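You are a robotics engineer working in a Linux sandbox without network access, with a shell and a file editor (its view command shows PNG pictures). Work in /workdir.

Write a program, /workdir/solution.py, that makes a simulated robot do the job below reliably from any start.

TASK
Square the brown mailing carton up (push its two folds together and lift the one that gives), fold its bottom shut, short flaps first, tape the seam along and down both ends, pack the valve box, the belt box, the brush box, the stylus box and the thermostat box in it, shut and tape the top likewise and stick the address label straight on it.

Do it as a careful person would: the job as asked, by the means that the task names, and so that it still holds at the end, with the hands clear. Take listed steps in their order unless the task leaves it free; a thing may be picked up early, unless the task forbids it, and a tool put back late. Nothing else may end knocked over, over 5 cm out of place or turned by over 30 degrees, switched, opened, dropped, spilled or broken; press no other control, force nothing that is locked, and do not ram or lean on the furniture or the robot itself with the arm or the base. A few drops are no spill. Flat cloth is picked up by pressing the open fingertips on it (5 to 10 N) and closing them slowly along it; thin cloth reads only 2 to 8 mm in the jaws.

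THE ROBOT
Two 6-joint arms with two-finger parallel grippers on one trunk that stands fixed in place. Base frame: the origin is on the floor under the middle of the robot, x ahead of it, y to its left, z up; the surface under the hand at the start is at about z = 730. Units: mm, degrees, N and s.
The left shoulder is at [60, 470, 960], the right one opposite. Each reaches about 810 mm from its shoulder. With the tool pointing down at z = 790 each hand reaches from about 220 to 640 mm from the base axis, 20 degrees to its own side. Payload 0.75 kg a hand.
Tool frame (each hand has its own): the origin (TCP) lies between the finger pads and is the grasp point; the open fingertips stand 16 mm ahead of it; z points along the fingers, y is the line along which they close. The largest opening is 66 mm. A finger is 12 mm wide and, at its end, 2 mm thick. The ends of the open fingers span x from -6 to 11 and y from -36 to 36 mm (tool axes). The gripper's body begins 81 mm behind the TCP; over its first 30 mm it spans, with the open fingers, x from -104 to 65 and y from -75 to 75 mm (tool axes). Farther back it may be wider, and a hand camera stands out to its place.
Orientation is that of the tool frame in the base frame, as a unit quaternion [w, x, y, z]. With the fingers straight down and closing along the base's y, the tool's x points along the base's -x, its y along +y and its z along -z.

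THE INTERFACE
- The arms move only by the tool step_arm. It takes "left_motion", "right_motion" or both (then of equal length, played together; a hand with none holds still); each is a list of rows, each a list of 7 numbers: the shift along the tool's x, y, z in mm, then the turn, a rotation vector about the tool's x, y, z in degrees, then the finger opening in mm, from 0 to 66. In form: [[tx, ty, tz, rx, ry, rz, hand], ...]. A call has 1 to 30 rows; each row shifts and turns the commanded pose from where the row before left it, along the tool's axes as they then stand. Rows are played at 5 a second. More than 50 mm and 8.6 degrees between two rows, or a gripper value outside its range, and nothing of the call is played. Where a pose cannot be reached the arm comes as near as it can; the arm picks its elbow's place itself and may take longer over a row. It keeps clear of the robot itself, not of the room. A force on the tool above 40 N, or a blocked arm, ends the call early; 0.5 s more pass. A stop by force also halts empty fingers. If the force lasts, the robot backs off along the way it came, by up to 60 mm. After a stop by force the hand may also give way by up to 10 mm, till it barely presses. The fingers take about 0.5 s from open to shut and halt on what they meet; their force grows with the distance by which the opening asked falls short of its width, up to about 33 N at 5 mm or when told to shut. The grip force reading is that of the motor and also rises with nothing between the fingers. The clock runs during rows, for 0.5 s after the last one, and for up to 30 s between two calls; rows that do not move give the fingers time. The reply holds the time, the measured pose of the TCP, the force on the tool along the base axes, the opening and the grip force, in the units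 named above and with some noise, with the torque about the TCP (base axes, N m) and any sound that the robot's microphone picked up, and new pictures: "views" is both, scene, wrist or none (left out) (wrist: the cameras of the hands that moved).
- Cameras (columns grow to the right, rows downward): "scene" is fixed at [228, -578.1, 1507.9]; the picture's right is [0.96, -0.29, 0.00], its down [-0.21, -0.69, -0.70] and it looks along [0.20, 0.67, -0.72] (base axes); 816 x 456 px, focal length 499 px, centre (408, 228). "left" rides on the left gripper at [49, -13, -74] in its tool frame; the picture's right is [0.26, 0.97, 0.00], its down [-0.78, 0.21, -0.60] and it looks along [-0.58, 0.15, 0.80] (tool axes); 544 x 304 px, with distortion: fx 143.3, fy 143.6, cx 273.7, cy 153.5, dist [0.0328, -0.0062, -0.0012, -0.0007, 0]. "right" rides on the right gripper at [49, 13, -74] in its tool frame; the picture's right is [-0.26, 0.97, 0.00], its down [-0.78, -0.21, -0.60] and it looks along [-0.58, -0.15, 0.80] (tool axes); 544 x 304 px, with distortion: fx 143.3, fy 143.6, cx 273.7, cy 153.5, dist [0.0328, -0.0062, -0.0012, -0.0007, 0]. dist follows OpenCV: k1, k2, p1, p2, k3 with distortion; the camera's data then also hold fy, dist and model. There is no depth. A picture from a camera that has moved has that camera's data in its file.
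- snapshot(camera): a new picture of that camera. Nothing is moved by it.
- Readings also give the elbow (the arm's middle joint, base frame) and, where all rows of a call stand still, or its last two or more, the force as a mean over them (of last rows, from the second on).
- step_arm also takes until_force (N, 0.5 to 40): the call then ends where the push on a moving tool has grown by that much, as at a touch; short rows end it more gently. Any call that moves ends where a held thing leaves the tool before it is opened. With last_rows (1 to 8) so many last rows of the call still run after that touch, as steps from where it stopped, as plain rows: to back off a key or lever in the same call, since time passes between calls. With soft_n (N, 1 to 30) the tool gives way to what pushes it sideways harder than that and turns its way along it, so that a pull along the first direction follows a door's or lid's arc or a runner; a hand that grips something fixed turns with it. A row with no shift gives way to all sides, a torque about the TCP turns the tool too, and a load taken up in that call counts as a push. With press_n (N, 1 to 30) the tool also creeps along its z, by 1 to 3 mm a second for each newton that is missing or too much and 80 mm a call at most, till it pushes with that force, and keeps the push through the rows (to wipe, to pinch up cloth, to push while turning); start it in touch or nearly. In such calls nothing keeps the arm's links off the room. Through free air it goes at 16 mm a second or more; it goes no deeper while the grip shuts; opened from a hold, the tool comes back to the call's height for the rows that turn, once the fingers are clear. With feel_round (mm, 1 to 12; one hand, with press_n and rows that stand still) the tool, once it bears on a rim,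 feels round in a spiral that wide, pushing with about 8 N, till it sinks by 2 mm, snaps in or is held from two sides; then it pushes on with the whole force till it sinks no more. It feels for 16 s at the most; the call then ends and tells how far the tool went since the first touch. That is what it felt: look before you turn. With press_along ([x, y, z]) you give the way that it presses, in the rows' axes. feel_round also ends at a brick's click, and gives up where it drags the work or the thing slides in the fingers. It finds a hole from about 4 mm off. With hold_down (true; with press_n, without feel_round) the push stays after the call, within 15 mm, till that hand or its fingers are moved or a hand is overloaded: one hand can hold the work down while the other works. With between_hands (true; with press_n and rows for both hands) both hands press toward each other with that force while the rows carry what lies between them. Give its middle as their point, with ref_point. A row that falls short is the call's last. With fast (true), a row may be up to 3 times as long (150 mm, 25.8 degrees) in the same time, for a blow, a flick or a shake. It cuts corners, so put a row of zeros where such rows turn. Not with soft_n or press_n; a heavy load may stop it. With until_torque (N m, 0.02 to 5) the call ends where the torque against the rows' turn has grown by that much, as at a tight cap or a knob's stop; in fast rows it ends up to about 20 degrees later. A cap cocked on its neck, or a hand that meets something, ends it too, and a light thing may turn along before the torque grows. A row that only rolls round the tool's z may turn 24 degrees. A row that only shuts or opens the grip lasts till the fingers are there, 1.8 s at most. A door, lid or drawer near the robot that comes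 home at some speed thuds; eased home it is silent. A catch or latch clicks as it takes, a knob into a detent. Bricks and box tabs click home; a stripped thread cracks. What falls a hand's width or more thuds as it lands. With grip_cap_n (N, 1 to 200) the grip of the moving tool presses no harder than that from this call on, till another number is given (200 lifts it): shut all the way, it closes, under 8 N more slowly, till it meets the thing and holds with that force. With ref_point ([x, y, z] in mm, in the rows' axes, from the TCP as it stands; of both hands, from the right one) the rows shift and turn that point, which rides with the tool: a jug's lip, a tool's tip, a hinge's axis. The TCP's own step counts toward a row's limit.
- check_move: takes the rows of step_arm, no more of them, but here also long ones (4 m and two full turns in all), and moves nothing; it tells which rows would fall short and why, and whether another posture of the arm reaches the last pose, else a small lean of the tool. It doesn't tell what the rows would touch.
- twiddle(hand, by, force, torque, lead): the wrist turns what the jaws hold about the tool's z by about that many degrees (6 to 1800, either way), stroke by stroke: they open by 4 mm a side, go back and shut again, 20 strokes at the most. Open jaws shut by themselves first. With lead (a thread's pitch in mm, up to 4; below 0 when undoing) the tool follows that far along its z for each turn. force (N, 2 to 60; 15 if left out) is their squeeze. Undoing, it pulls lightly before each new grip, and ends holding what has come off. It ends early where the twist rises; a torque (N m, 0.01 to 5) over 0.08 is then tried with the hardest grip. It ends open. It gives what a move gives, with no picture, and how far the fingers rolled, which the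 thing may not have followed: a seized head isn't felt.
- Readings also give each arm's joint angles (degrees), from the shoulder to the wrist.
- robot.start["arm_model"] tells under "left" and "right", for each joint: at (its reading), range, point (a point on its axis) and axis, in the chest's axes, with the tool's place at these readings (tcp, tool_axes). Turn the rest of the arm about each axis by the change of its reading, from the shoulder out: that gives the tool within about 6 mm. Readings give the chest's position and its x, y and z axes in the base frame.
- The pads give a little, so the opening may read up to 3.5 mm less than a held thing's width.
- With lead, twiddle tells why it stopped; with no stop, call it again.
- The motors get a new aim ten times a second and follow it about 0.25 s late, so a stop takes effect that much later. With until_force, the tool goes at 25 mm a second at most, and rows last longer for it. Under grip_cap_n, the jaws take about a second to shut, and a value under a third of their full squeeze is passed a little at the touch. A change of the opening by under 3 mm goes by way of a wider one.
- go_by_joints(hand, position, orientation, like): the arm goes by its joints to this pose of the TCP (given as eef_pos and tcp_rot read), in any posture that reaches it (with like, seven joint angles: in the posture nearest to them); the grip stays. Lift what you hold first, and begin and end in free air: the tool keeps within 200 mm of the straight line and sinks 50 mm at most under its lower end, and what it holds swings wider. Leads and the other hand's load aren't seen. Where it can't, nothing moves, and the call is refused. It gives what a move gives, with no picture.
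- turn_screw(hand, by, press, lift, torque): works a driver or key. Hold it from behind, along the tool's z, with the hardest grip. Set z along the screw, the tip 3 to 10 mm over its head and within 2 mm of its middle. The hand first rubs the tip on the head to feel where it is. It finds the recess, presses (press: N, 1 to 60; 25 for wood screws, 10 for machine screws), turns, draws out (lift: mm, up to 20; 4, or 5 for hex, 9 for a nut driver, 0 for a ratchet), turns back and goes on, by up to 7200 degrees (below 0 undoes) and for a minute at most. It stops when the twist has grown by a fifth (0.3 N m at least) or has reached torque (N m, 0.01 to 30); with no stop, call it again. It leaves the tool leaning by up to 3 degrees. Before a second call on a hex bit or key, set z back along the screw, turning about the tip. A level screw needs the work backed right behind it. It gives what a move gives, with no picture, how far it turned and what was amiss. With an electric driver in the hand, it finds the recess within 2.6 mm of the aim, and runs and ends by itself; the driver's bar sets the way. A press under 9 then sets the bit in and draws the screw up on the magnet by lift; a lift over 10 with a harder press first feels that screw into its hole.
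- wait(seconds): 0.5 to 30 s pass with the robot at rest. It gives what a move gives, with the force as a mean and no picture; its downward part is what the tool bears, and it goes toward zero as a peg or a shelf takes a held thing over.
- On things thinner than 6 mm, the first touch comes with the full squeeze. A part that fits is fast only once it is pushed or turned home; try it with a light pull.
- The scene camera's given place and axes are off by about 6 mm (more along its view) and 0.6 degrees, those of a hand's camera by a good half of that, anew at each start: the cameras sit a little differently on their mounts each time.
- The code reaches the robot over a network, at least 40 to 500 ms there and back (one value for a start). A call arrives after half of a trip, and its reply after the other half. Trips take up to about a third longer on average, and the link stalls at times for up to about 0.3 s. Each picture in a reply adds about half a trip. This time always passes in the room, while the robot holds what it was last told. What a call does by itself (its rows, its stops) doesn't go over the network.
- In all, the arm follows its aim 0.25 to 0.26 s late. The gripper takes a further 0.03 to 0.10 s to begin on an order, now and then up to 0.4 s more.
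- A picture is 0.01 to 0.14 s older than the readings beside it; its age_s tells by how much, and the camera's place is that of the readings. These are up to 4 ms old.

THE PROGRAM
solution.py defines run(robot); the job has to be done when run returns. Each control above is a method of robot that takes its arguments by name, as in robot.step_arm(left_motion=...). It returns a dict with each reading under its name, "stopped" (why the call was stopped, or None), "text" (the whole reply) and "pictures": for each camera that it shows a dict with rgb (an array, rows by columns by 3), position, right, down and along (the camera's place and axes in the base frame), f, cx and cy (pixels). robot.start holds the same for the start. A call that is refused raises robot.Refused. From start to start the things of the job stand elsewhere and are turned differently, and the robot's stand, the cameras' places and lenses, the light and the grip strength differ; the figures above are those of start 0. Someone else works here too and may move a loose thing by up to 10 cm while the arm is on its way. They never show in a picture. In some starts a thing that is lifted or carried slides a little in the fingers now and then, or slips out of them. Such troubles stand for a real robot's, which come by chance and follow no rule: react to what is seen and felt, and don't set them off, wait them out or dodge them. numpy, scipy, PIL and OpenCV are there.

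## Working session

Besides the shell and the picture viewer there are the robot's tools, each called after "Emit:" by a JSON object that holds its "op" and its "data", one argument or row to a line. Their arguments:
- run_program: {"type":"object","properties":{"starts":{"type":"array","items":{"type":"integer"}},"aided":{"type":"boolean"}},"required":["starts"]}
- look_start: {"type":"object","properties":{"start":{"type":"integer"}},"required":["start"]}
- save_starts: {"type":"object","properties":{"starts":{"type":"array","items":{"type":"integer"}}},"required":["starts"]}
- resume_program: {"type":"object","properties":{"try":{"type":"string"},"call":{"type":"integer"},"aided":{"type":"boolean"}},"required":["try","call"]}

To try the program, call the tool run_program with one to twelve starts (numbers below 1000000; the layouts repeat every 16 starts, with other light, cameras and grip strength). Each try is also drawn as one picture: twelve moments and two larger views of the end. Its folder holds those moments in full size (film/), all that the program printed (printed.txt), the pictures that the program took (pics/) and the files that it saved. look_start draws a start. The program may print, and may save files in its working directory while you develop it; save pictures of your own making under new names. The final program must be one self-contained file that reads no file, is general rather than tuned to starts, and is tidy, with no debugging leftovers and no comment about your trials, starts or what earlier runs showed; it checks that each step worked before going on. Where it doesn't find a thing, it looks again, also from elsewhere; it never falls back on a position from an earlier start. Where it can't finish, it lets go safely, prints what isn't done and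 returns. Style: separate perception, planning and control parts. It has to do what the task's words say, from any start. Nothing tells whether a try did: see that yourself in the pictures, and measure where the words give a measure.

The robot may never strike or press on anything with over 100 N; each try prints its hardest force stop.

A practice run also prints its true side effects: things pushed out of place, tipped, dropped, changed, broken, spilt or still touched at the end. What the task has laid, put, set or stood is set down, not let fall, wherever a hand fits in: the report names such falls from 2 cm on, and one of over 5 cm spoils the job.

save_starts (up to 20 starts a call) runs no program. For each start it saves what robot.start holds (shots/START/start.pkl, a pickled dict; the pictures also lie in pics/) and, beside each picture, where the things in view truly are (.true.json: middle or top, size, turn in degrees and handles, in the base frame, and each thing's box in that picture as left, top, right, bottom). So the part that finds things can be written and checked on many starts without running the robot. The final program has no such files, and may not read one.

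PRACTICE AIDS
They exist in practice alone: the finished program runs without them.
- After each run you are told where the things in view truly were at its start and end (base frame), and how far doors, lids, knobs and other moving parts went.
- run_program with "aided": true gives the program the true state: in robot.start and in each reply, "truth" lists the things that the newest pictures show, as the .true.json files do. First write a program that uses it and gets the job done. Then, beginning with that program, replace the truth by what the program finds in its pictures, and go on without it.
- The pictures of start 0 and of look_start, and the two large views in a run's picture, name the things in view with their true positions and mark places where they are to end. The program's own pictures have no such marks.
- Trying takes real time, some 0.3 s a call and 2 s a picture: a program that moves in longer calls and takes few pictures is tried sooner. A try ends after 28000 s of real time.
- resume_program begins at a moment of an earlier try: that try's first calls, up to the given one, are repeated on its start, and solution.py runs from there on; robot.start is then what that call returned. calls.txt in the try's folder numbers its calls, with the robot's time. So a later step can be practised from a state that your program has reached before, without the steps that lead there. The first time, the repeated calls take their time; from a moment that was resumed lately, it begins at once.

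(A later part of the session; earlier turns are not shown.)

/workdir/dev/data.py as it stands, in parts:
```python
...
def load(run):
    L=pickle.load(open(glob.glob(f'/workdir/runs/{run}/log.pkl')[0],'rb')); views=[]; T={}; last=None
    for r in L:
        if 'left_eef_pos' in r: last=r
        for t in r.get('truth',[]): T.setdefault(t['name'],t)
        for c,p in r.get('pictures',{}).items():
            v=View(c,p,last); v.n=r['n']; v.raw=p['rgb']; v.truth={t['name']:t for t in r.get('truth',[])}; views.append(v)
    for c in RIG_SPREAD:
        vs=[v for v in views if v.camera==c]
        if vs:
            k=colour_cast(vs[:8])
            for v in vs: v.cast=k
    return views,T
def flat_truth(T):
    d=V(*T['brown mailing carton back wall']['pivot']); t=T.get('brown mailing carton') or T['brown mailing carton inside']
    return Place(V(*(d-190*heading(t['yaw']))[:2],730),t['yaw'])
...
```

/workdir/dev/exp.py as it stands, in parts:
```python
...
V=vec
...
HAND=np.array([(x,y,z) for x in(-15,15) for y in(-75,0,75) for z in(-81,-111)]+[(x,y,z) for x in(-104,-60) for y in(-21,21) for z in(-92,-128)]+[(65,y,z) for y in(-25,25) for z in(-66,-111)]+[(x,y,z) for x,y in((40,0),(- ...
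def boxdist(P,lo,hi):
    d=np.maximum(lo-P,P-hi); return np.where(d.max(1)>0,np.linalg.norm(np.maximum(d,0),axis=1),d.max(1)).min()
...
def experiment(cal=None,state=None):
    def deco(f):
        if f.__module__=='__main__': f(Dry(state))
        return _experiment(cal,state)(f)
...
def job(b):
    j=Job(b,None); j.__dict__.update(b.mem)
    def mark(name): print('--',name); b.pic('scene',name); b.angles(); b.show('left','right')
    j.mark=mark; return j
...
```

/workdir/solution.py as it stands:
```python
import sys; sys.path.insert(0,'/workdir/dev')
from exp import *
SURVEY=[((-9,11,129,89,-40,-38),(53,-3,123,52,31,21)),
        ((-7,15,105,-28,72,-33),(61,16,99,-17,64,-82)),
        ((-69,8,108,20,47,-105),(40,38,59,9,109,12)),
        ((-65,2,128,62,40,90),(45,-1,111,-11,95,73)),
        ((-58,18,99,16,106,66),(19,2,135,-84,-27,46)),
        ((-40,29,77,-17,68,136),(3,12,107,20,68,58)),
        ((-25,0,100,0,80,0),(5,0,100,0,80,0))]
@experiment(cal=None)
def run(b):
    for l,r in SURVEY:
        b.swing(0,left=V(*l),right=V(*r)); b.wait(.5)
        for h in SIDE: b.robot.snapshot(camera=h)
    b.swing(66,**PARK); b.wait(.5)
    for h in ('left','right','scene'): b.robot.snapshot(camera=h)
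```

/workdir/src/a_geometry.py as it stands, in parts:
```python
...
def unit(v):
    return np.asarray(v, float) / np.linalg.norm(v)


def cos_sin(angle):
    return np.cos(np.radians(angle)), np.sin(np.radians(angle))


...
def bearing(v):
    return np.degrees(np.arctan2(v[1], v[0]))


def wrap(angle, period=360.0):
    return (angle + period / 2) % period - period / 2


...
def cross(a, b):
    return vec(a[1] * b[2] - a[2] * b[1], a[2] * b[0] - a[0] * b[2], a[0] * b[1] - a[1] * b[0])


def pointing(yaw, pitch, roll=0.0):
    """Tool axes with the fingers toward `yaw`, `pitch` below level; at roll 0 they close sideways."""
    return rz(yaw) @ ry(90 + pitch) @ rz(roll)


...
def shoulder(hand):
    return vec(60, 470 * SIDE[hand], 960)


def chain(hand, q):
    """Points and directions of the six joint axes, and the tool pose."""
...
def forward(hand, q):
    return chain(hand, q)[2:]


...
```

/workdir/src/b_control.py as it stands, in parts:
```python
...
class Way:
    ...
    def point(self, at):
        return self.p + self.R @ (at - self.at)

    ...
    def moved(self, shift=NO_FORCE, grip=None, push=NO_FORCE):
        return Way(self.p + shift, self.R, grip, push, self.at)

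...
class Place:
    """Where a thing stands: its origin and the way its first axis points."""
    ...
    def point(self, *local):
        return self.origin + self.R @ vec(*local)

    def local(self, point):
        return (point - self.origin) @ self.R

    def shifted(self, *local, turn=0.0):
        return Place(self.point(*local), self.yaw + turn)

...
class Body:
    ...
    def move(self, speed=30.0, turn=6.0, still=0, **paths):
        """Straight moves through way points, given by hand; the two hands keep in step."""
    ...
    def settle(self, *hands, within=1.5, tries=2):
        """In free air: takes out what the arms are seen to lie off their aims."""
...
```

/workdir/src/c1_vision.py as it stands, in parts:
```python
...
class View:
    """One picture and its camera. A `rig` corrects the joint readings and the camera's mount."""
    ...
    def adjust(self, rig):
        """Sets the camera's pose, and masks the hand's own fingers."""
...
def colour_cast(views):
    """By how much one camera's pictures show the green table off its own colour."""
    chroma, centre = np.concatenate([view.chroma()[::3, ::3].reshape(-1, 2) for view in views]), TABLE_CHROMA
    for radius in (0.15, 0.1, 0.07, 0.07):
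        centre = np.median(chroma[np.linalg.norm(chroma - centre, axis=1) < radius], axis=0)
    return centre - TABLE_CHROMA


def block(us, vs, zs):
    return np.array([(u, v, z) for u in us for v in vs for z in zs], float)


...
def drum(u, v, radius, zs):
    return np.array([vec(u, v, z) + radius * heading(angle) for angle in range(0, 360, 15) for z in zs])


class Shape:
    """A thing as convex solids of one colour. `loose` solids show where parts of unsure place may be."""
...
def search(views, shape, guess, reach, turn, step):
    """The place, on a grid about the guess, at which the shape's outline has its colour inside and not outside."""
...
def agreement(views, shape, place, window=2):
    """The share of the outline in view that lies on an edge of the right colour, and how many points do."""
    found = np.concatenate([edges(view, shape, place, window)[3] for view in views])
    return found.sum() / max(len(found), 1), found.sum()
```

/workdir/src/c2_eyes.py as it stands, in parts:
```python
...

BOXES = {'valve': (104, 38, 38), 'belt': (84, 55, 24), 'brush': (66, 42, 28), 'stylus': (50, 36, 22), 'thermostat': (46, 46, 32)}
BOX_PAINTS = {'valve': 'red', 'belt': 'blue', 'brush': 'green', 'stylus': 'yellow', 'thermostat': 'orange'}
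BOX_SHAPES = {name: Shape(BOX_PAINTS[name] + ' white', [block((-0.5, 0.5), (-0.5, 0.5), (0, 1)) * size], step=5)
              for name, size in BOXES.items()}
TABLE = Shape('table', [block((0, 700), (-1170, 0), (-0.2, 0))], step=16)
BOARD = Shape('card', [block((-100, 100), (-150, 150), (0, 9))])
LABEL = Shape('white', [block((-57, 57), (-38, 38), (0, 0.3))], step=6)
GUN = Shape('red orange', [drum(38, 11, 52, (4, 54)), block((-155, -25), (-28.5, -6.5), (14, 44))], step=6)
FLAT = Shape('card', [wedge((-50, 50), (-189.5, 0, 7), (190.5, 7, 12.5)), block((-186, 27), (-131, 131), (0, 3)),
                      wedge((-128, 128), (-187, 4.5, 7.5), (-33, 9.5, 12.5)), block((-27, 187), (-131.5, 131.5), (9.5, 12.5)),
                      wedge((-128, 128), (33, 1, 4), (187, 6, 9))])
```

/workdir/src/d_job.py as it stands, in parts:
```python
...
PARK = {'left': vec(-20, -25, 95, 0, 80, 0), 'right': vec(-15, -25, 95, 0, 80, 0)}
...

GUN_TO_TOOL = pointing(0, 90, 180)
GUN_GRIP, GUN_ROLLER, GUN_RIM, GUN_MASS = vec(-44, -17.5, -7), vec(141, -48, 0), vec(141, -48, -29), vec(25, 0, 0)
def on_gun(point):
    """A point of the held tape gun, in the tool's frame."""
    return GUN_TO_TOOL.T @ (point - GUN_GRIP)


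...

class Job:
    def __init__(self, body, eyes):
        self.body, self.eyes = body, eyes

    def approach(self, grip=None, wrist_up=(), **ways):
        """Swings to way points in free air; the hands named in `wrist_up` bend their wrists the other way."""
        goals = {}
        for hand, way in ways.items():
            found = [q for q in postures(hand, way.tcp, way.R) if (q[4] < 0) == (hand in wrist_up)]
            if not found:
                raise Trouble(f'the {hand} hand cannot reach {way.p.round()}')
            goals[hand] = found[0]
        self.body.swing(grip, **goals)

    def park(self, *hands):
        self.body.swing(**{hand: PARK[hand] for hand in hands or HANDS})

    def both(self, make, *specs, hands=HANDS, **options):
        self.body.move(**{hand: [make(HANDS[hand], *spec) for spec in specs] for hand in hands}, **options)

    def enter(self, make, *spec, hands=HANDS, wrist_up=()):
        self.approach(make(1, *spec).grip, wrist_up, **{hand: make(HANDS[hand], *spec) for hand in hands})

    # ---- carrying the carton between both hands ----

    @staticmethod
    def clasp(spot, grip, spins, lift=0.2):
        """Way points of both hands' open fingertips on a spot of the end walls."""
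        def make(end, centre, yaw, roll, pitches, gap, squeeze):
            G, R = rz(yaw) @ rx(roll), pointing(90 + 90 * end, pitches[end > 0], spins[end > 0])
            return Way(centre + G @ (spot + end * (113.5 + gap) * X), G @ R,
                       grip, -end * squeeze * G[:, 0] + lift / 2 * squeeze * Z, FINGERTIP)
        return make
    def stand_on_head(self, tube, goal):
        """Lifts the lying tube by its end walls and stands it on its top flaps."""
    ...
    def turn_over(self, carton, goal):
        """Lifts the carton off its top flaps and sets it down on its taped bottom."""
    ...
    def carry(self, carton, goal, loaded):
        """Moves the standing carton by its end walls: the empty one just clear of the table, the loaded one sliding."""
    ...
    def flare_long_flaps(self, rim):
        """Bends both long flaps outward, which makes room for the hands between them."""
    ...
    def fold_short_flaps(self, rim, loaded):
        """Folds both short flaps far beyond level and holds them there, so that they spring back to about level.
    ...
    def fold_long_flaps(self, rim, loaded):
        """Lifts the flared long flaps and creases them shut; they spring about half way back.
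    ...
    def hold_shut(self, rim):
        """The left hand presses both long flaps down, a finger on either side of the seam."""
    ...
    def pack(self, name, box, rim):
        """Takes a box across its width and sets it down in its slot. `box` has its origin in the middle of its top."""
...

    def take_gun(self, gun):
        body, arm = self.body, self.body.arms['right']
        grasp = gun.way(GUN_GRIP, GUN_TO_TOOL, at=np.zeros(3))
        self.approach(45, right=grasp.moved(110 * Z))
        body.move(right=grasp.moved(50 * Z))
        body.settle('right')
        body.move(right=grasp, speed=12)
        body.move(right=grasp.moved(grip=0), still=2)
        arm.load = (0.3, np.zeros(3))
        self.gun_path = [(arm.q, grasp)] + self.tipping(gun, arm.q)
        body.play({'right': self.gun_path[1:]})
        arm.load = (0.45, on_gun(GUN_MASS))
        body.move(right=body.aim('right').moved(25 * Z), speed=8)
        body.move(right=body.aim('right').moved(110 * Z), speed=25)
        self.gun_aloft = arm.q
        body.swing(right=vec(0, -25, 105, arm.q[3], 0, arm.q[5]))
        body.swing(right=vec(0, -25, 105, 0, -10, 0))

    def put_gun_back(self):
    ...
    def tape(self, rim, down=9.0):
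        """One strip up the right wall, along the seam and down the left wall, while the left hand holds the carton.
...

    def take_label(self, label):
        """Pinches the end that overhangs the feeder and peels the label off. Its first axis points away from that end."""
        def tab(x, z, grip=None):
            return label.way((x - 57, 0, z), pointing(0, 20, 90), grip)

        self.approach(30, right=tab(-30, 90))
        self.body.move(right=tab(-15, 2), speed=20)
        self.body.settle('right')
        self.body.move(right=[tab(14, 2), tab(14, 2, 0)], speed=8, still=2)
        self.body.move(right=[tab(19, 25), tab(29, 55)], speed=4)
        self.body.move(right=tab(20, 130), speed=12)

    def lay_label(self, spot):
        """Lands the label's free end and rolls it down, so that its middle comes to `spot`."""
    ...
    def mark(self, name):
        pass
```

View /workdir/viz/m.png

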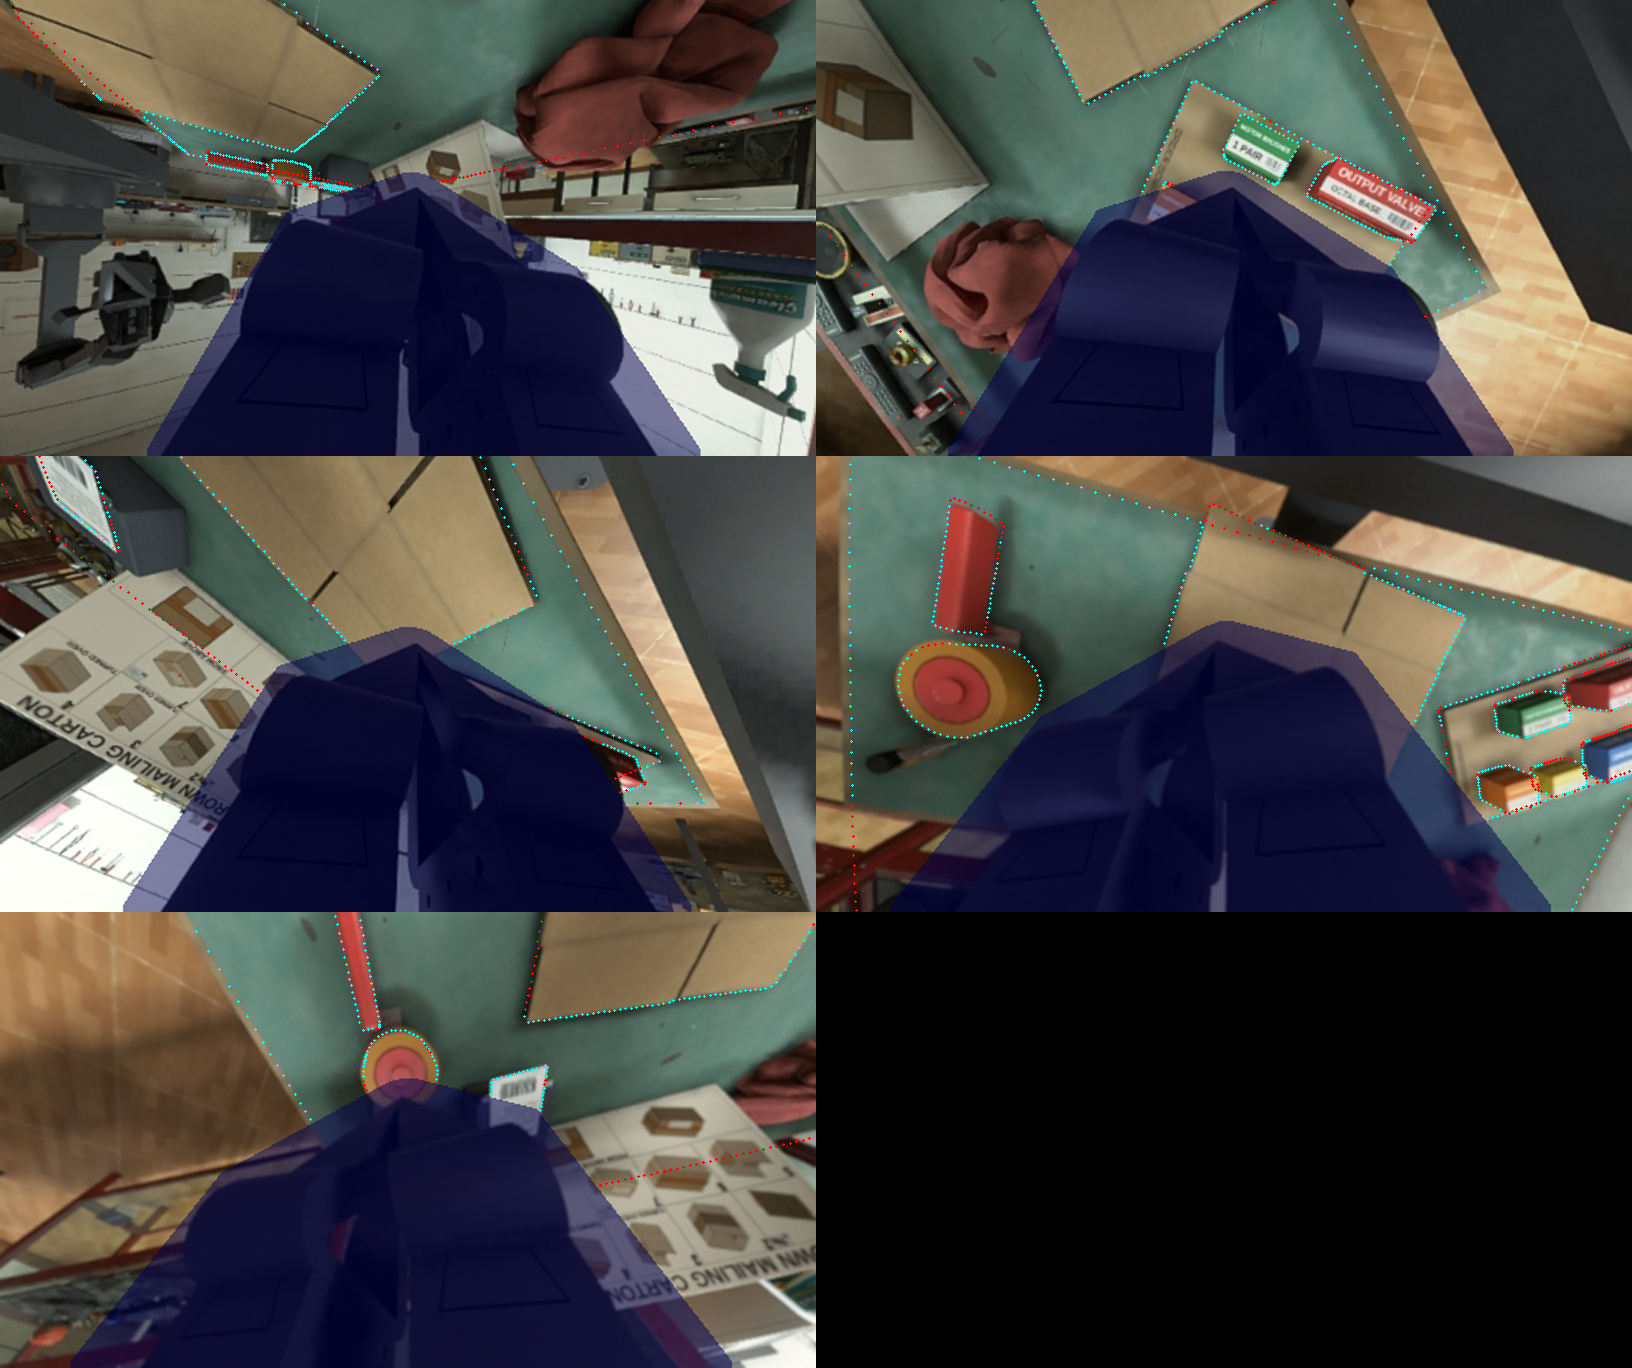

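```bash
cd /workdir; cat >> src/c2_eyes.py <<'E'

# The erected carton: u runs along its length from its left end to its right one. The rims are the long flaps' hinges.
HEAD_RIM, FOOT_RIM = 182.0, 103.0


def tube(lean):
    """The opened carton lying on its front wall, with the end walls leaning to the right by this angle."""
    c, s = cos_sin(lean)
    return Shape('card', [np.vstack([block((shift - 112, shift + 112), (-130, 130), [z])
                                     for shift, z in ((-80 * s, 0), (80 * s, 3 + 163 * c))])])


def standing(rim, flaps):
    """The carton on its top flaps or its bottom; the upper flaps are 'raised', 'bent' or 'shut'."""
    walls = block((-113, 113), (-83, 83), (0, rim + {'raised': 79, 'bent': 0, 'shut': 2}[flaps]))
    sweep = [block((-122, 122), (-160, 160), (rim + 25, rim + 85)), block((-116, 116), (-110, 110), (rim - 2, rim + 25))]
    return Shape('card orange' if flaps == 'shut' else 'card', [walls], sweep if flaps == 'bent' else ())


class Eyes:
    """Takes pictures, calibrates the arms and cameras on them, and finds things in them."""

    def __init__(self, body):
        self.body = body
        self.rigs = {camera: np.zeros(len(spread)) for camera, spread in RIG_SPREAD.items()}
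        self.casts = {camera: np.zeros(2) for camera in RIG_SPREAD}

    def shoot(self, *cameras):
        views = [View(camera, self.body.robot.snapshot(camera=camera)['pictures'][camera], self.body.reply) for camera in cameras]
        return self.correct(views)

    def correct(self, views):
        for view in views:
            view.cast = self.casts[view.camera]
            view.adjust(self.rigs[view.camera])
        return views

    @staticmethod
    def match(views, shape, guess, reach=110, turn=35):
        """The best place for the shape near the guess, the share of its outline that fits there, and how many points do."""
        size = max(np.linalg.norm(hull.points[:, :2], axis=1).max() for hull in shape.solids)
        step, results = np.clip(size / 7, 7, 15), []
        for start in (guess, search(views, shape, guess, reach, turn, step)):
            things = {shape: search(views, shape, start, step, min(turn, np.degrees(3 * step / size)), step / 3)}
            fit(views, things, (6, 4, 3, 2))
            results.append((things[shape], *agreement(views, shape, things[shape])))
        return max(results, key=lambda result: result[1] * result[2])

    def find(self, views, shape, guess, reach=110, turn=35, share=0.5):
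        place, fitting, count = self.match(views, shape, guess, reach, turn)
        return place if fitting >= share and count >= 14 else None

    def calibrate(self, views):
        """Works out the joint offsets and camera mounts together with the places of all things. None if one is missing."""
        self.casts = {camera: colour_cast([view for view in views if view.camera == camera]) for camera in self.rigs}
        self.correct(views)
        left, right = ([view for view in views if view.camera == hand] for hand in SIDE)
        things = {FLAT: search(views, FLAT, Place((400, -40, TABLE_Z), -92), 160, 45, 22),
                  TABLE: search(views, TABLE, Place((240, 567, TABLE_Z), 0), 130, 0, 20)}
        fit(views, things, (20, 16, 12, 8, 6, 4), self.rigs)
        self.correct(views)
        table = things[TABLE]
        things[BOARD] = self.find(views, BOARD, table.shifted(200, -200, 0), 150, 90, 0.4)
        things[LABEL] = self.find(right, LABEL, table.shifted(340, -840, 75), 130, 45, 0.4)
        things[GUN] = self.find(right, GUN, table.shifted(220, -990, 0), 140, 60, 0.4)
        for shape in BOX_SHAPES.values():
            things[shape] = things[BOARD] and self.find(left, shape, things[BOARD].shifted(0, 0, 9), 160, 90, 0.4)
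        if None in things.values():
            return None
        fit(views, things, (5, 3, 2, 2), self.rigs)
        self.correct(views)
        return things if min(agreement(side, FLAT, things[FLAT])[0] for side in (left, right)) > 0.5 else None
E
cat > dev/t_survey.py <<'E'
from data import *
import time
for s in map(int,sys.argv[1:]):
    views,T=load(f'05[67]_start{s}'); t0=time.time(); views=views[3:-3]+views[-1:]
    for v in views: v.cast=np.zeros(2)
    e=Eyes(None); th=e.calibrate(views); f=flat_truth(T); F=th[FLAT]
    N={BOARD:'order board',LABEL:'address label',GUN:'red tape gun',**{k:n+' box' for n,k in BOX_SHAPES.items()}}
    A=np.array([th[k].origin[:2] for k in N if N[k] in T]+[F.origin[:2]]); B=np.array([T[N[k]]['centre'][:2] for k in N if N[k] in T]+[f.origin[:2]])
    a,b=(A-A.mean(0))@[1,1j],(B-B.mean(0))@[1,1j]; ang=np.angle(np.vdot(b,a)); d=np.abs(a-b*np.exp(1j*ang))
    print(s,'%.1f'%(time.time()-t0),'err',d,'yaw',np.round([wrap(th[k].yaw-T[N[k]]['yaw']-np.degrees(ang),90) for k in N if N[k] in T]).astype(int),[int(100*agreement([v for v in views if v.camera==h],FLAT,F)[0]) for h in SIDE])
    pickle.dump((e.rigs,e.casts,[(p.origin,p.yaw) for p in th.values()]),open(f'/workdir/dev/rig{s}.pkl','wb'))
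E
cd dev; python3 t_survey.py $(seq 0 15)
```

```text
0 7.9 err [0.2 0.5 0.2 1.1 0.6 1.  1.3 1.2 0.5] yaw [0 0 0 0 0 0 1 1] [98, 97]
1 7.6 err [1.9 1.5 1.4 0.9 0.6 1.  0.6 0.6 0.3] yaw [ 0  0  0 -1  0  1  0  2] [91, 89]
2 7.7 err [0.2 0.7 1.3 0.2 0.5 0.6 0.1 0.6 0.7] yaw [ 0  0  0 -1 -1 -1 -1 -1] [93, 99]
3 7.6 err [0.9 2.6 2.5 1.4 0.7 1.1 1.4 0.8 1. ] yaw [ 0  0  0  0  0  0 -1 -1] [97, 94]
4 7.7 err [0.5 3.3 2.3 1.2 1.  1.4 1.2 0.9 0.8] yaw [ 0  0 -1  0  0  0  0  0] [89, 85]
5 7.9 err [61.1  3.2  4.9 10.9 12.5  9.4 11.4  9.4  5.1] yaw [1 1 0 1 1 0 0 0] [99, 98]
6 8.0 err [0.3 0.7 0.8 0.7 0.2 0.5 0.1 0.4 0.7] yaw [0 0 0 0 0 0 0 0] [94, 93]
7 7.8 err [3.3 0.8 1.2 1.  0.2 0.9 1.1 1.  0.2] yaw [0 0 0 0 0 0 0 1] [97, 91]
8 8.1 err [0.8 1.7 1.2 1.9 0.9 0.6 0.3 0.6 1. ] yaw [0 0 0 1 0 1 0 0] [98, 97]
9 8.4 err [0.3 1.  0.9 0.3 0.3 0.3 0.2 0.5 0.4] yaw [ 0  0  0  0  0  1 -1  1] [98, 95]
10 8.8 err [1.3 1.9 1.8 0.6 0.8 0.8 0.8 0.3 0.4] yaw [ 0  0  0  0  0  0 -2 -1] [96, 95]
11 8.6 err [1.3 1.6 2.1 0.5 0.9 0.3 3.3 1.  1.6] yaw [ 1  0  0  1  0  1 -1  1] [91, 91]
12 8.8 err [1.3 1.7 1.2 0.8 0.7 1.3 1.3 0.8 2. ] yaw [ 0  0 -1  0  0  0  0  0] [89, 86]
13 9.0 err [0.3 0.7 0.2 0.1 0.6 0.3 0.7 0.4 1.2] yaw [ 0  0  0  0  0  0 -1  0] [89, 95]
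14 8.7 err [0.4 0.7 0.6 0.4 0.6 0.4 0.6 0.4 0.6] yaw [0 0 0 0 1 0 0 1] [98, 93]
15 9.0 err [0.5 1.6 1.8 0.4 0.3 0.7 0.5 0.8 1.1] yaw [0 0 0 0 0 0 0 0] [93, 85]
```

```bash
cd /workdir; python3 - <<'E'
s=open('src/c2_eyes.py').read()
a=s.index("        things[BOARD] = self.find"); b=s.index("        fit(views, things, (5, 3")
s=s[:a]+'''        things[LABEL] = self.find(right, LABEL, table.shifted(340, -840, 75), 130, 45, 0.4)
        things[GUN] = self.find(right, GUN, table.shifted(220, -990, 0), 140, 60, 0.4)
        for shape in BOX_SHAPES.values():
            things[shape] = self.find(left, shape, table.shifted(210, -200, 9), 190, 90, 0.4)
        if None in things.values():
            return None
        middle = np.mean([things[shape].point(0, 0, -9) for shape in BOX_SHAPES.values()], axis=0)
        things[BOARD] = self.match(views, BOARD, Place(middle, things[BOX_SHAPES['valve']].yaw + 90), 25, 10)[0]
'''+s[b:]
open('src/c2_eyes.py','w').write(s)

d=open('src/d_job.py').read()
a=d.index('class Job:'); b=d.index('    def approach(')
d=d[:a]+'''class Moves:
    """The hands' motions for each step, given where the things are."""

    def __init__(self, body):
        self.body, self.gun_path, self.gun_aloft = body, None, None

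'''+d[b:]
d=d.replace('''    # ---- carrying the carton between both hands ----
''','''    def gaze(self, aside=0, distance=260, pitch=58, **targets):
        """Points the hand cameras, fingers shut, at these points: from the shoulders' side, or from `aside` of it."""
        ways = {}
        for hand, target in targets.items():
            R = pointing(bearing(target - shoulder(hand)) - SIDE[hand] * aside, pitch)
            ways[hand] = Way(target - distance * R[:, 2], R)
        self.approach(0, **ways)
        self.body.wait(0.5)

    # ---- the flat carton; its frame is in its middle and its folds lie 190 mm to either side ----

    def slide_flat(self, flat, goal):
        """Presses on the flat carton with both hands and draws it over the table."""
        def finger(end, place, z, push=0.0, drag=NO_FORCE):
            way = place.way((100 * end - 30, 0, z), pointing(90 + 90 * end, 75), 0)
            return way.moved(push=drag - push * Z)

        drag = 1.5 * unit(goal.origin - flat.origin)
        self.enter(finger, flat, 170)
        self.both(finger, (flat, 35))
        self.body.settle('left', 'right', within=3)
        self.both(finger, (flat, 12), (flat, 9, 4), speed=8)
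        self.both(finger, (flat, 9, 4, drag), (goal, 9, 4, drag), (goal, 9, 4), (goal, 14), speed=10, turn=3)
        self.both(finger, (goal, 170))

    def square_up(self, flat):
        """The left hand backs the left fold, the right one pushes and lifts the right fold. It takes it well past upright,
        since the creases spring back."""
        def backstop(u, z, pitch, push=NO_FORCE):
            return flat.way((u, 0, z), pointing(0, pitch), 60, push, TIP_EDGE)

        def pusher(u, z, pitch, push=NO_FORCE):
            return flat.way((u, 0, z), pointing(180, pitch), 60, push, TIP_EDGE)

        def backing(angle, force):
            pitch = np.interp(angle, (25, 90), (75, 45))
            return backstop(-194, 12 * cos_sin(pitch)[0], pitch, vec(0.4 * force, 0, -4))

        def raising(angle, push=NO_FORCE):
            c, s = cos_sin(angle)
            return pusher(18 + 162 * c, 4 + 160 * s, np.interp(angle, (20, 70, 100, 140), (65, 55, 55, 75)), push)

        body = self.body
        self.approach(60, left=backstop(-200, 170, 75), right=pusher(210, 170, 65))
        body.move(left=backstop(-200, 22, 75), right=pusher(210, 22, 65))
        body.settle('left', 'right')
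        body.move(left=[backstop(-193, 3, 75, -5 * Z)] * 2, right=[pusher(208, 7.5, 65), pusher(189, 7.5, 65)], speed=5)
        self.mark('touch')
        body.move(left=[backing(0, f) for f in (5, 8, 8, 10)], speed=4,
                  right=[pusher(186, z, 65, -f * X) for z, f in ((7.5, 5), (7.5, 8), (16, 8), (22, 10))])
        self.mark('lift')
        arc = ((12, 10), (25, 7), (40, 4), (60, 2), (80, 1), (92, 1))
        body.move(left=[backing(*step) for step in arc], right=[raising(angle, -f * X) for angle, f in arc], speed=8, turn=4)
        body.move(right=raising(96, vec(-1, 0, -4)))
        self.mark('up')
        body.move(left=[backstop(-225, 40, 50), backstop(-290, 230, 50)])
        body.move(right=[raising(angle, -4 * Z) for angle in (110, 125, 140)], speed=8)
        body.wait(6)
        self.mark('bent')
        body.move(right=[raising(angle) for angle in (125, 105, 85, 65)], speed=10)
        body.move(right=pusher(160, 260, 58), speed=20)

    # ---- carrying the carton between both hands ----
''')
d=d.replace("BOXES = {","BOXES = {") 
d=d.replace("GUN_TO_TOOL = pointing","TIP_EDGE = vec(-6, 0, 16)\nGUN_TO_TOOL = pointing")
open('src/d_job.py','w').write(d)
e=open('dev/exp.py').read()
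e=e.replace("j=Job(b,None)","j=Moves(b)")
open('dev/exp.py','w').write(e)
E
mv src/d_job.py src/d2_moves.py; cd dev; python3 t_survey.py 5 4 12 >/dev/null; python3 t_survey.py 5
cat > dry2.py <<'E'
from exp import *
def capsule(a,b,r):
    d=unit(b-a); e=unit(cross(d,V(.1,.2,1))); f=cross(d,e)
    return [a+(b-a)*t+r*k for t in (.1,.4,.7,.95) for k in (e,-e,f,-f)]
TIP=lambda g:np.array([(x,s*(g/2+y),z) for s in(1,-1) for x,y,z in((-6,1,16),(11,1,16),(-10,20,-45),(24,20,-45))],float)
GUNP=np.array([on_gun(p) for p in np.vstack([drum(38,11,52,(-25,25))[::3],block((-157,-25),(-28,-6),(-15,15)),drum(141,-48,12,(-27,27))[::8]])])
class Rec(Body):
    def __init__(s):
        s.arms={h:Arm(h) for h in SIDE}; s.sounds=['rip']*9; s.log=[]; s.reply={}; s.t=0; s.tag=''
        for h,a in s.arms.items(): a.q=PARK[h]; a.aim=Way(*forward(h,a.q))
    def play(s,steps,still=0,**o):
        n=max(map(len,steps.values())); s.t+=(n+still)/5+.7; st=traceback.extract_stack(); swing=st[-2].name=='swing'
        fr=[f for f in st if f.filename.endswith(('moves.py','job.py','dry2.py')) and f.name not in('both','enter','approach','park','roll','play')][-1]
        rec={}
        for h,a in s.arms.items():
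            S=steps.get(h,[(a.q,a.aim)]); S=S+S[-1:]*(n-len(S)); P=[]; q0=a.q
            for q,w in S:
                if h in steps and w.grip is not None: a.grip=w.grip
                po,ax,p,R=chain(h,q); loc=np.vstack([HAND,TIP(a.grip)]+([GUNP] if h=='right' and a.load[0]>.4 else []))
                P.append(np.vstack([p+loc@R.T,capsule(po[2],po[3],28)]))
            a.q,a.aim=S[-1]; rec[h]=(np.array(P),np.array([q0]+[q for q,_ in S]),h in steps)
        s.log.append((s.tag,f'{fr.name}:{fr.lineno}',swing,rec,s.carton))
    def joints(s,h): return s.arms[h].q
    def width(s,h): return 22
    def force(s,h): return NO_FORCE
    def wait(s,seconds): s.t+=seconds
def up(p,z): return p.shifted(0,0,z)
def sequence(b,W,flat,spot,pack,tape):
    m=Moves(b)
    def look(p,half,z,shape): b.carton=(p,shape); m.gaze(left=p.point(-half,0,z),right=p.point(half,0,z))
    B=lambda u,v,z:(V(-u,-v,0),V(u,v,z))
    b.carton=None; b.tag='slide'; look(flat,100,0,B(190,131,12))
    if flat.gap(spot)>5: m.slide_flat(flat,spot); look(spot,100,0,B(190,131,12))
    b.tag='square'; m.square_up(spot); t=spot.shifted(-85,0,0); look(t,113,100,B(118,131,167))
    b.tag='stand'; m.stand_on_head(t,pack); look(pack,113,120,B(113,83,263))
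    for rim,loaded in ((182,False),(103,True)):
        b.tag=f'flaps{rim}'; r=up(pack,rim); m.flare_long_flaps(r); look(pack,113,rim*.6,B(113,150,rim+81))
        if loaded:
            for n in BOXES: b.tag='pack'; m.pack(n,up(W[BOX_SHAPES[n]],BOXES[n][2]),r)
            b.tag=f'flaps{rim}'; look(pack,113,rim*.6,B(113,150,rim+81))
        m.fold_short_flaps(r,loaded); look(pack,113,rim*.6,B(113,150,rim+60))
        m.fold_long_flaps(r,loaded); look(pack,113,rim*.6,B(113,83,rim+55))
        b.tag=f'carry{rim}'; m.carry(pack,tape,loaded); look(tape,113,rim*.6,B(113,83,rim+55))
        b.tag=f'gun{rim}'; m.take_gun(up(W[GUN],29)); b.tag=f'tape{rim}'; m.hold_shut(up(tape,rim)); b.carton=(tape,B(113,83,rim)); m.tape(up(tape,rim))
        b.tag=f'gun{rim}'; m.put_gun_back(); look(tape,113,rim*.6,B(113,83,rim))
        b.tag=f'back{rim}'
        if loaded: m.carry(tape,pack,True); look(pack,113,60,B(113,83,103))
        else: m.turn_over(tape,pack); look(pack,113,60,B(113,83,184))
    b.tag='label'; m.take_label(W[LABEL]); m.lay_label(pack.shifted(0,-41,104.5)); m.park()
def world(s):
    rigs,casts,pl=pickle.load(open(f'/workdir/dev/rig{s}.pkl','rb'))
    return {k:Place(*p) for k,p in zip([FLAT,TABLE,LABEL,GUN,*BOX_SHAPES.values(),BOARD],pl)}
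def report(b,W,margin=15,only=None):
    O={'slab':(Place(V(0,0,730),0),V(-400,-700,60),V(170,700,103)),'feeder':(W[LABEL],V(-34,-60,-75),V(86,60,3)),'label':(W[LABEL],V(-57,-38,-1),V(0,38,1)),
       'gun':(W[GUN],V(-14,-62,0),V(153,63,60)),'handle':(W[GUN],V(-157,-29,0),V(0,-6,44)),'board':(W[BOARD],V(-100,-150,0),V(100,150,9)),
       'leaflet':(W[TABLE],V(445,-810,0),V(600,-400,330)),'cloth':(W[TABLE],V(410,-380,0),V(570,-210,60)),'table':(W[TABLE],V(0,-1170,-40),V(700,0,0))}
    for n,sz in BOXES.items(): O[n]=(W[BOX_SHAPES[n]],V(*sz)*(-.5,-.5,0),V(*sz)*(.5,.5,1))
    out={}; gone=False
    for tag,where,swing,rec,carton in b.log:
        gone|=tag=='pack'; w={}
        for h,(P,Q,moving) in rec.items():
            if not moving: continue
            P=P.reshape(-1,3)
            for n,(p,lo,hi) in {**O,**({'carton':(carton[0],*carton[1])} if swing and carton else {})}.items():
                if (n in BOXES and gone) or (n in('gun','handle') and tag[:3] in('gun','tap')) or (n in ('label','feeder') and where.startswith('take_label')) or (n=='table' and where.startswith(('square','slide','take_gun','put_gun','pack'))): continue
                d=boxdist(p.local(P),lo,hi)
                if d<margin+20*swing: w[h[0]+':'+n]=d
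            if Q[:,2].min()<45: w[h[0]+':q3']=Q[:,2].min()
            if np.abs(Q[:,4]).min()<10 and not swing: w[h[0]+':q5']=np.abs(Q[:,4]).min()
            if np.abs(Q[:,[3,5]]).max()>170: w[h[0]+':lim']=180-np.abs(Q[:,[3,5]]).max()
            if np.abs(np.diff(Q,axis=0)).max()>16: w[h[0]+':step']=-np.abs(np.diff(Q,axis=0)).max()
        gap=min(np.linalg.norm(l[:,None]-r[None],axis=2).min() for l,r in zip(rec['left'][0],rec['right'][0]))
        if gap<30+20*swing: w['hands']=gap
        for k,d in w.items(): key=(tag,where+'~'*swing,k); out[key]=min(out.get(key,999),d)
    return out
def claims(b,tags,place,top=100):
    P=np.vstack([place.local(P.reshape(-1,3)) for tag,where,swing,rec,c in b.log if tag in tags and not swing for P,Q,mv in rec.values() if mv])
    for lo,hi in((-20,20),(20,50),(50,65),(65,82),(82,103)):
        for side in(-1,1):
            S=P[(P[:,2]>=lo)&(P[:,2]<hi)&(P[:,0]*side>0)]
            if len(S): print('   ',tags[0],'z',hi,'u',S[:,0].min().round(),S[:,0].max().round(),'v',S[:,1].min().round(),S[:,1].max().round())
if __name__=='__main__':
    W=world(0); b=Rec(); spot=Place(V(390,-70,730),-90); pack=Place(V(370,60,730),-75); tape=Place(V(385,-30,730),-57)
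    sequence(b,W,spot,spot,pack,tape); print(b.t)
    for k,d in report(b,W).items(): print(*k,round(d))
    claims(b,['square'],spot); claims(b,['flaps103','label'],pack); claims(b,['tape103'],tape)
    b=Rec(); b.carton=None; m=Moves(b); b.tag='c'; m.carry(pack,pack,True); claims(b,['c'],pack);b.tag='t'; m.turn_over(pack,pack); claims(b,['t'],pack); b.tag='s'; m.stand_on_head(pack,pack); claims(b,['s'],pack)
E
python3 dry2.py
```

```text
5 8.5 err [0.5 1.5 0.2 0.5 0.8 0.3 0.4 1.1 1.6] yaw [ 0  0  0  0  0  0 -1  0] [99, 98]Traceback (most recent call last):
  File "/workdir/dev/dry2.py", line 84, in <module>
    sequence(b,W,spot,spot,pack,tape); print(b.t)
    ~~~~~~~~^^^^^^^^^^^^^^^^^^^^^^^^^
  File "/workdir/dev/dry2.py", line 39, in sequence
    for n in BOXES: b.tag='pack'; m.pack(n,up(W[BOX_SHAPES[n]],BOXES[n][2]),r)
                                  ~~~~~~^^^^^^^^^^^^^^^^^^^^^^^^^^^^^^^^^^^^^^
  File "/workdir/src/d2_moves.py", line 263, in pack
    self.approach(clear, left=aloft)
    ~~~~~~~~~~~~~^^^^^^^^^^^^^^^^^^^
  File "/workdir/src/d2_moves.py", line 39, in approach
    raise Trouble(f'the {hand} hand cannot reach {way.p.round()}')
exp.Trouble: the left hand cannot reach [ 460. -435.  955.]
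```

```bash
cd /workdir/dev; (python3 t_survey.py 0 1 2 3 4 6 7 & python3 t_survey.py 8 9 10 11 12 13 14 15; wait) | cut -c1-60 | awk '{m=0; for(i=4;i<=NF;i++){gsub(/[\[\]]/,"",$i); if($i+0>m)m=$i+0}; printf "%s:%s ",$1,m}'; echo; python3 dry2.py
```

```text
0:1.3 1:1.8 2:1.3 3:2.6 4:3.3 6:0.8 7:3.3 8:1.9 9:1 10:1.9 11:1.9 12:2 13:1.2 14:0.7 15:1.8 
712.6000000000004
flaps182 flare_long_flaps:187~ l:carton 18
flaps182 flare_long_flaps:187~ r:carton 21
flaps182 flare_long_flaps:187~ hands 34
flaps182 gaze:58~ l:carton 21
flaps182 gaze:58~ r:carton 19
flaps182 fold_short_flaps:207~ l:carton 31
flaps182 fold_short_flaps:207~ r:carton 27
flaps182 fold_long_flaps:236~ l:carton 25
flaps182 fold_long_flaps:236~ r:carton 26
carry182 carry:165~ l:carton 32
carry182 carry:174~ l:carton 9
tape182 tape:375 hands 27
tape182 tape:376 hands 21
tape182 tape:377 hands 22
tape182 tape:378 hands 21
tape182 tape:381 hands 24
tape182 tape:382 hands 23
tape182 tape:383 hands 22
tape182 tape:388 hands 28
tape182 tape:390 hands 23
tape182 tape:391 hands 24
tape182 tape:392~ hands 37
back182 turn_over:148~ l:carton 23
back182 turn_over:148~ r:carton 32
back182 turn_over:158~ r:carton 30
flaps103 flare_long_flaps:187~ l:carton 18
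flaps103 flare_long_flaps:187~ r:carton 21
flaps103 flare_long_flaps:187~ hands 34
flaps103 gaze:58~ l:carton 23
flaps103 gaze:58~ r:carton 21
pack pack:263~ l:carton 22
pack pack:266 l:board 7
pack pack:267 l:board 7
pack pack:275~ l:carton 29
flaps103 fold_short_flaps:207~ l:carton 31
flaps103 fold_short_flaps:207~ r:carton 27
flaps103 fold_long_flaps:231~ l:carton 20
flaps103 fold_long_flaps:236~ r:carton 29
flaps103 fold_long_flaps:236~ l:carton 19
carry103 carry:165~ l:carton 32
carry103 carry:169 r:feeder 9
carry103 carry:171 r:feeder 7
carry103 carry:171 r:label 15
carry103 carry:172 r:feeder 8
carry103 carry:172 r:label 11
carry103 carry:174~ l:carton 6
tape103 tape:375 hands 27
tape103 tape:376 hands 21
tape103 tape:377 hands 22
tape103 tape:378 hands 21
tape103 tape:381 hands 24
tape103 tape:382 hands 23
tape103 tape:383 hands 22
tape103 tape:388 hands 28
tape103 tape:390 hands 23
tape103 tape:391 hands 24
tape103 tape:392~ hands 39
back103 carry:166 r:feeder 9
back103 carry:166 r:label 11
back103 carry:168 r:feeder 9
back103 carry:168 r:label 11
back103 carry:169 r:feeder 9
label lay_label:419~ r:carton 12
    square z 20 u -302.0 -193.0 v -31.0 31.0
    square z 20 u 186.0 225.0 v -31.0 31.0
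    square z 50 u -334.0 -200.0 v -50.0 50.0
    square z 50 u 174.0 225.0 v -31.0 31.0
    square z 65 u -333.0 -200.0 v -75.0 75.0
    square z 65 u 167.0 309.0 v -50.0 50.0
    square z 82 u -348.0 -200.0 v -75.0 75.0
    square z 82 u 161.0 309.0 v -50.0 50.0
    square z 103 u -361.0 -90.0 v -75.0 75.0
    square z 103 u 146.0 327.0 v -75.0 75.0
    flaps103 z 50 u 230.0 285.0 v -109.0 -43.0
    flaps103 z 65 u 68.0 330.0 v -87.0 51.0
    flaps103 z 82 u -174.0 -60.0 v -16.0 53.0
    flaps103 z 82 u 58.0 333.0 v -112.0 57.0
    flaps103 z 103 u -215.0 -10.0 v -141.0 141.0
    flaps103 z 103 u 14.0 367.0 v -121.0 61.0
    tape103 z 50 u -162.0 -114.0 v 27.0 27.0
    tape103 z 50 u 124.0 157.0 v 27.0 27.0
    tape103 z 65 u -164.0 -114.0 v 27.0 27.0
    tape103 z 65 u 115.0 159.0 v 27.0 27.0
    tape103 z 82 u -165.0 -115.0 v 27.0 27.0
    tape103 z 82 u 115.0 162.0 v 27.0 27.0
    tape103 z 103 u -167.0 -40.0 v 27.0 64.0
    tape103 z 103 u 115.0 227.0 v -25.0 27.0
    c z 65 u -239.0 -119.0 v -31.0 31.0
    c z 65 u 122.0 144.0 v -31.0 31.0
    c z 82 u -278.0 -110.0 v -50.0 50.0
    c z 82 u 109.0 131.0 v -31.0 31.0
    c z 103 u -281.0 -128.0 v -75.0 75.0
    c z 103 u 126.0 238.0 v -50.0 50.0
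    t z 65 u -148.0 -118.0 v -31.0 31.0
    t z 65 u 109.0 151.0 v -31.0 31.0
    t z 82 u -293.0 -105.0 v -31.0 31.0
    t z 82 u 109.0 248.0 v -31.0 31.0
    t z 103 u -317.0 -105.0 v -50.0 50.0
    t z 103 u 109.0 284.0 v -50.0 50.0
    s z 65 u -238.0 -213.0 v -48.0 2.0
    s z 65 u 215.0 240.0 v -48.0 2.0
    s z 82 u -280.0 -117.0 v -48.0 20.0
    s z 82 u 118.0 266.0 v -48.0 20.0
    s z 103 u -284.0 -111.0 v -63.0 20.0
    s z 103 u 111.0 281.0 v -63.0 20.0
```

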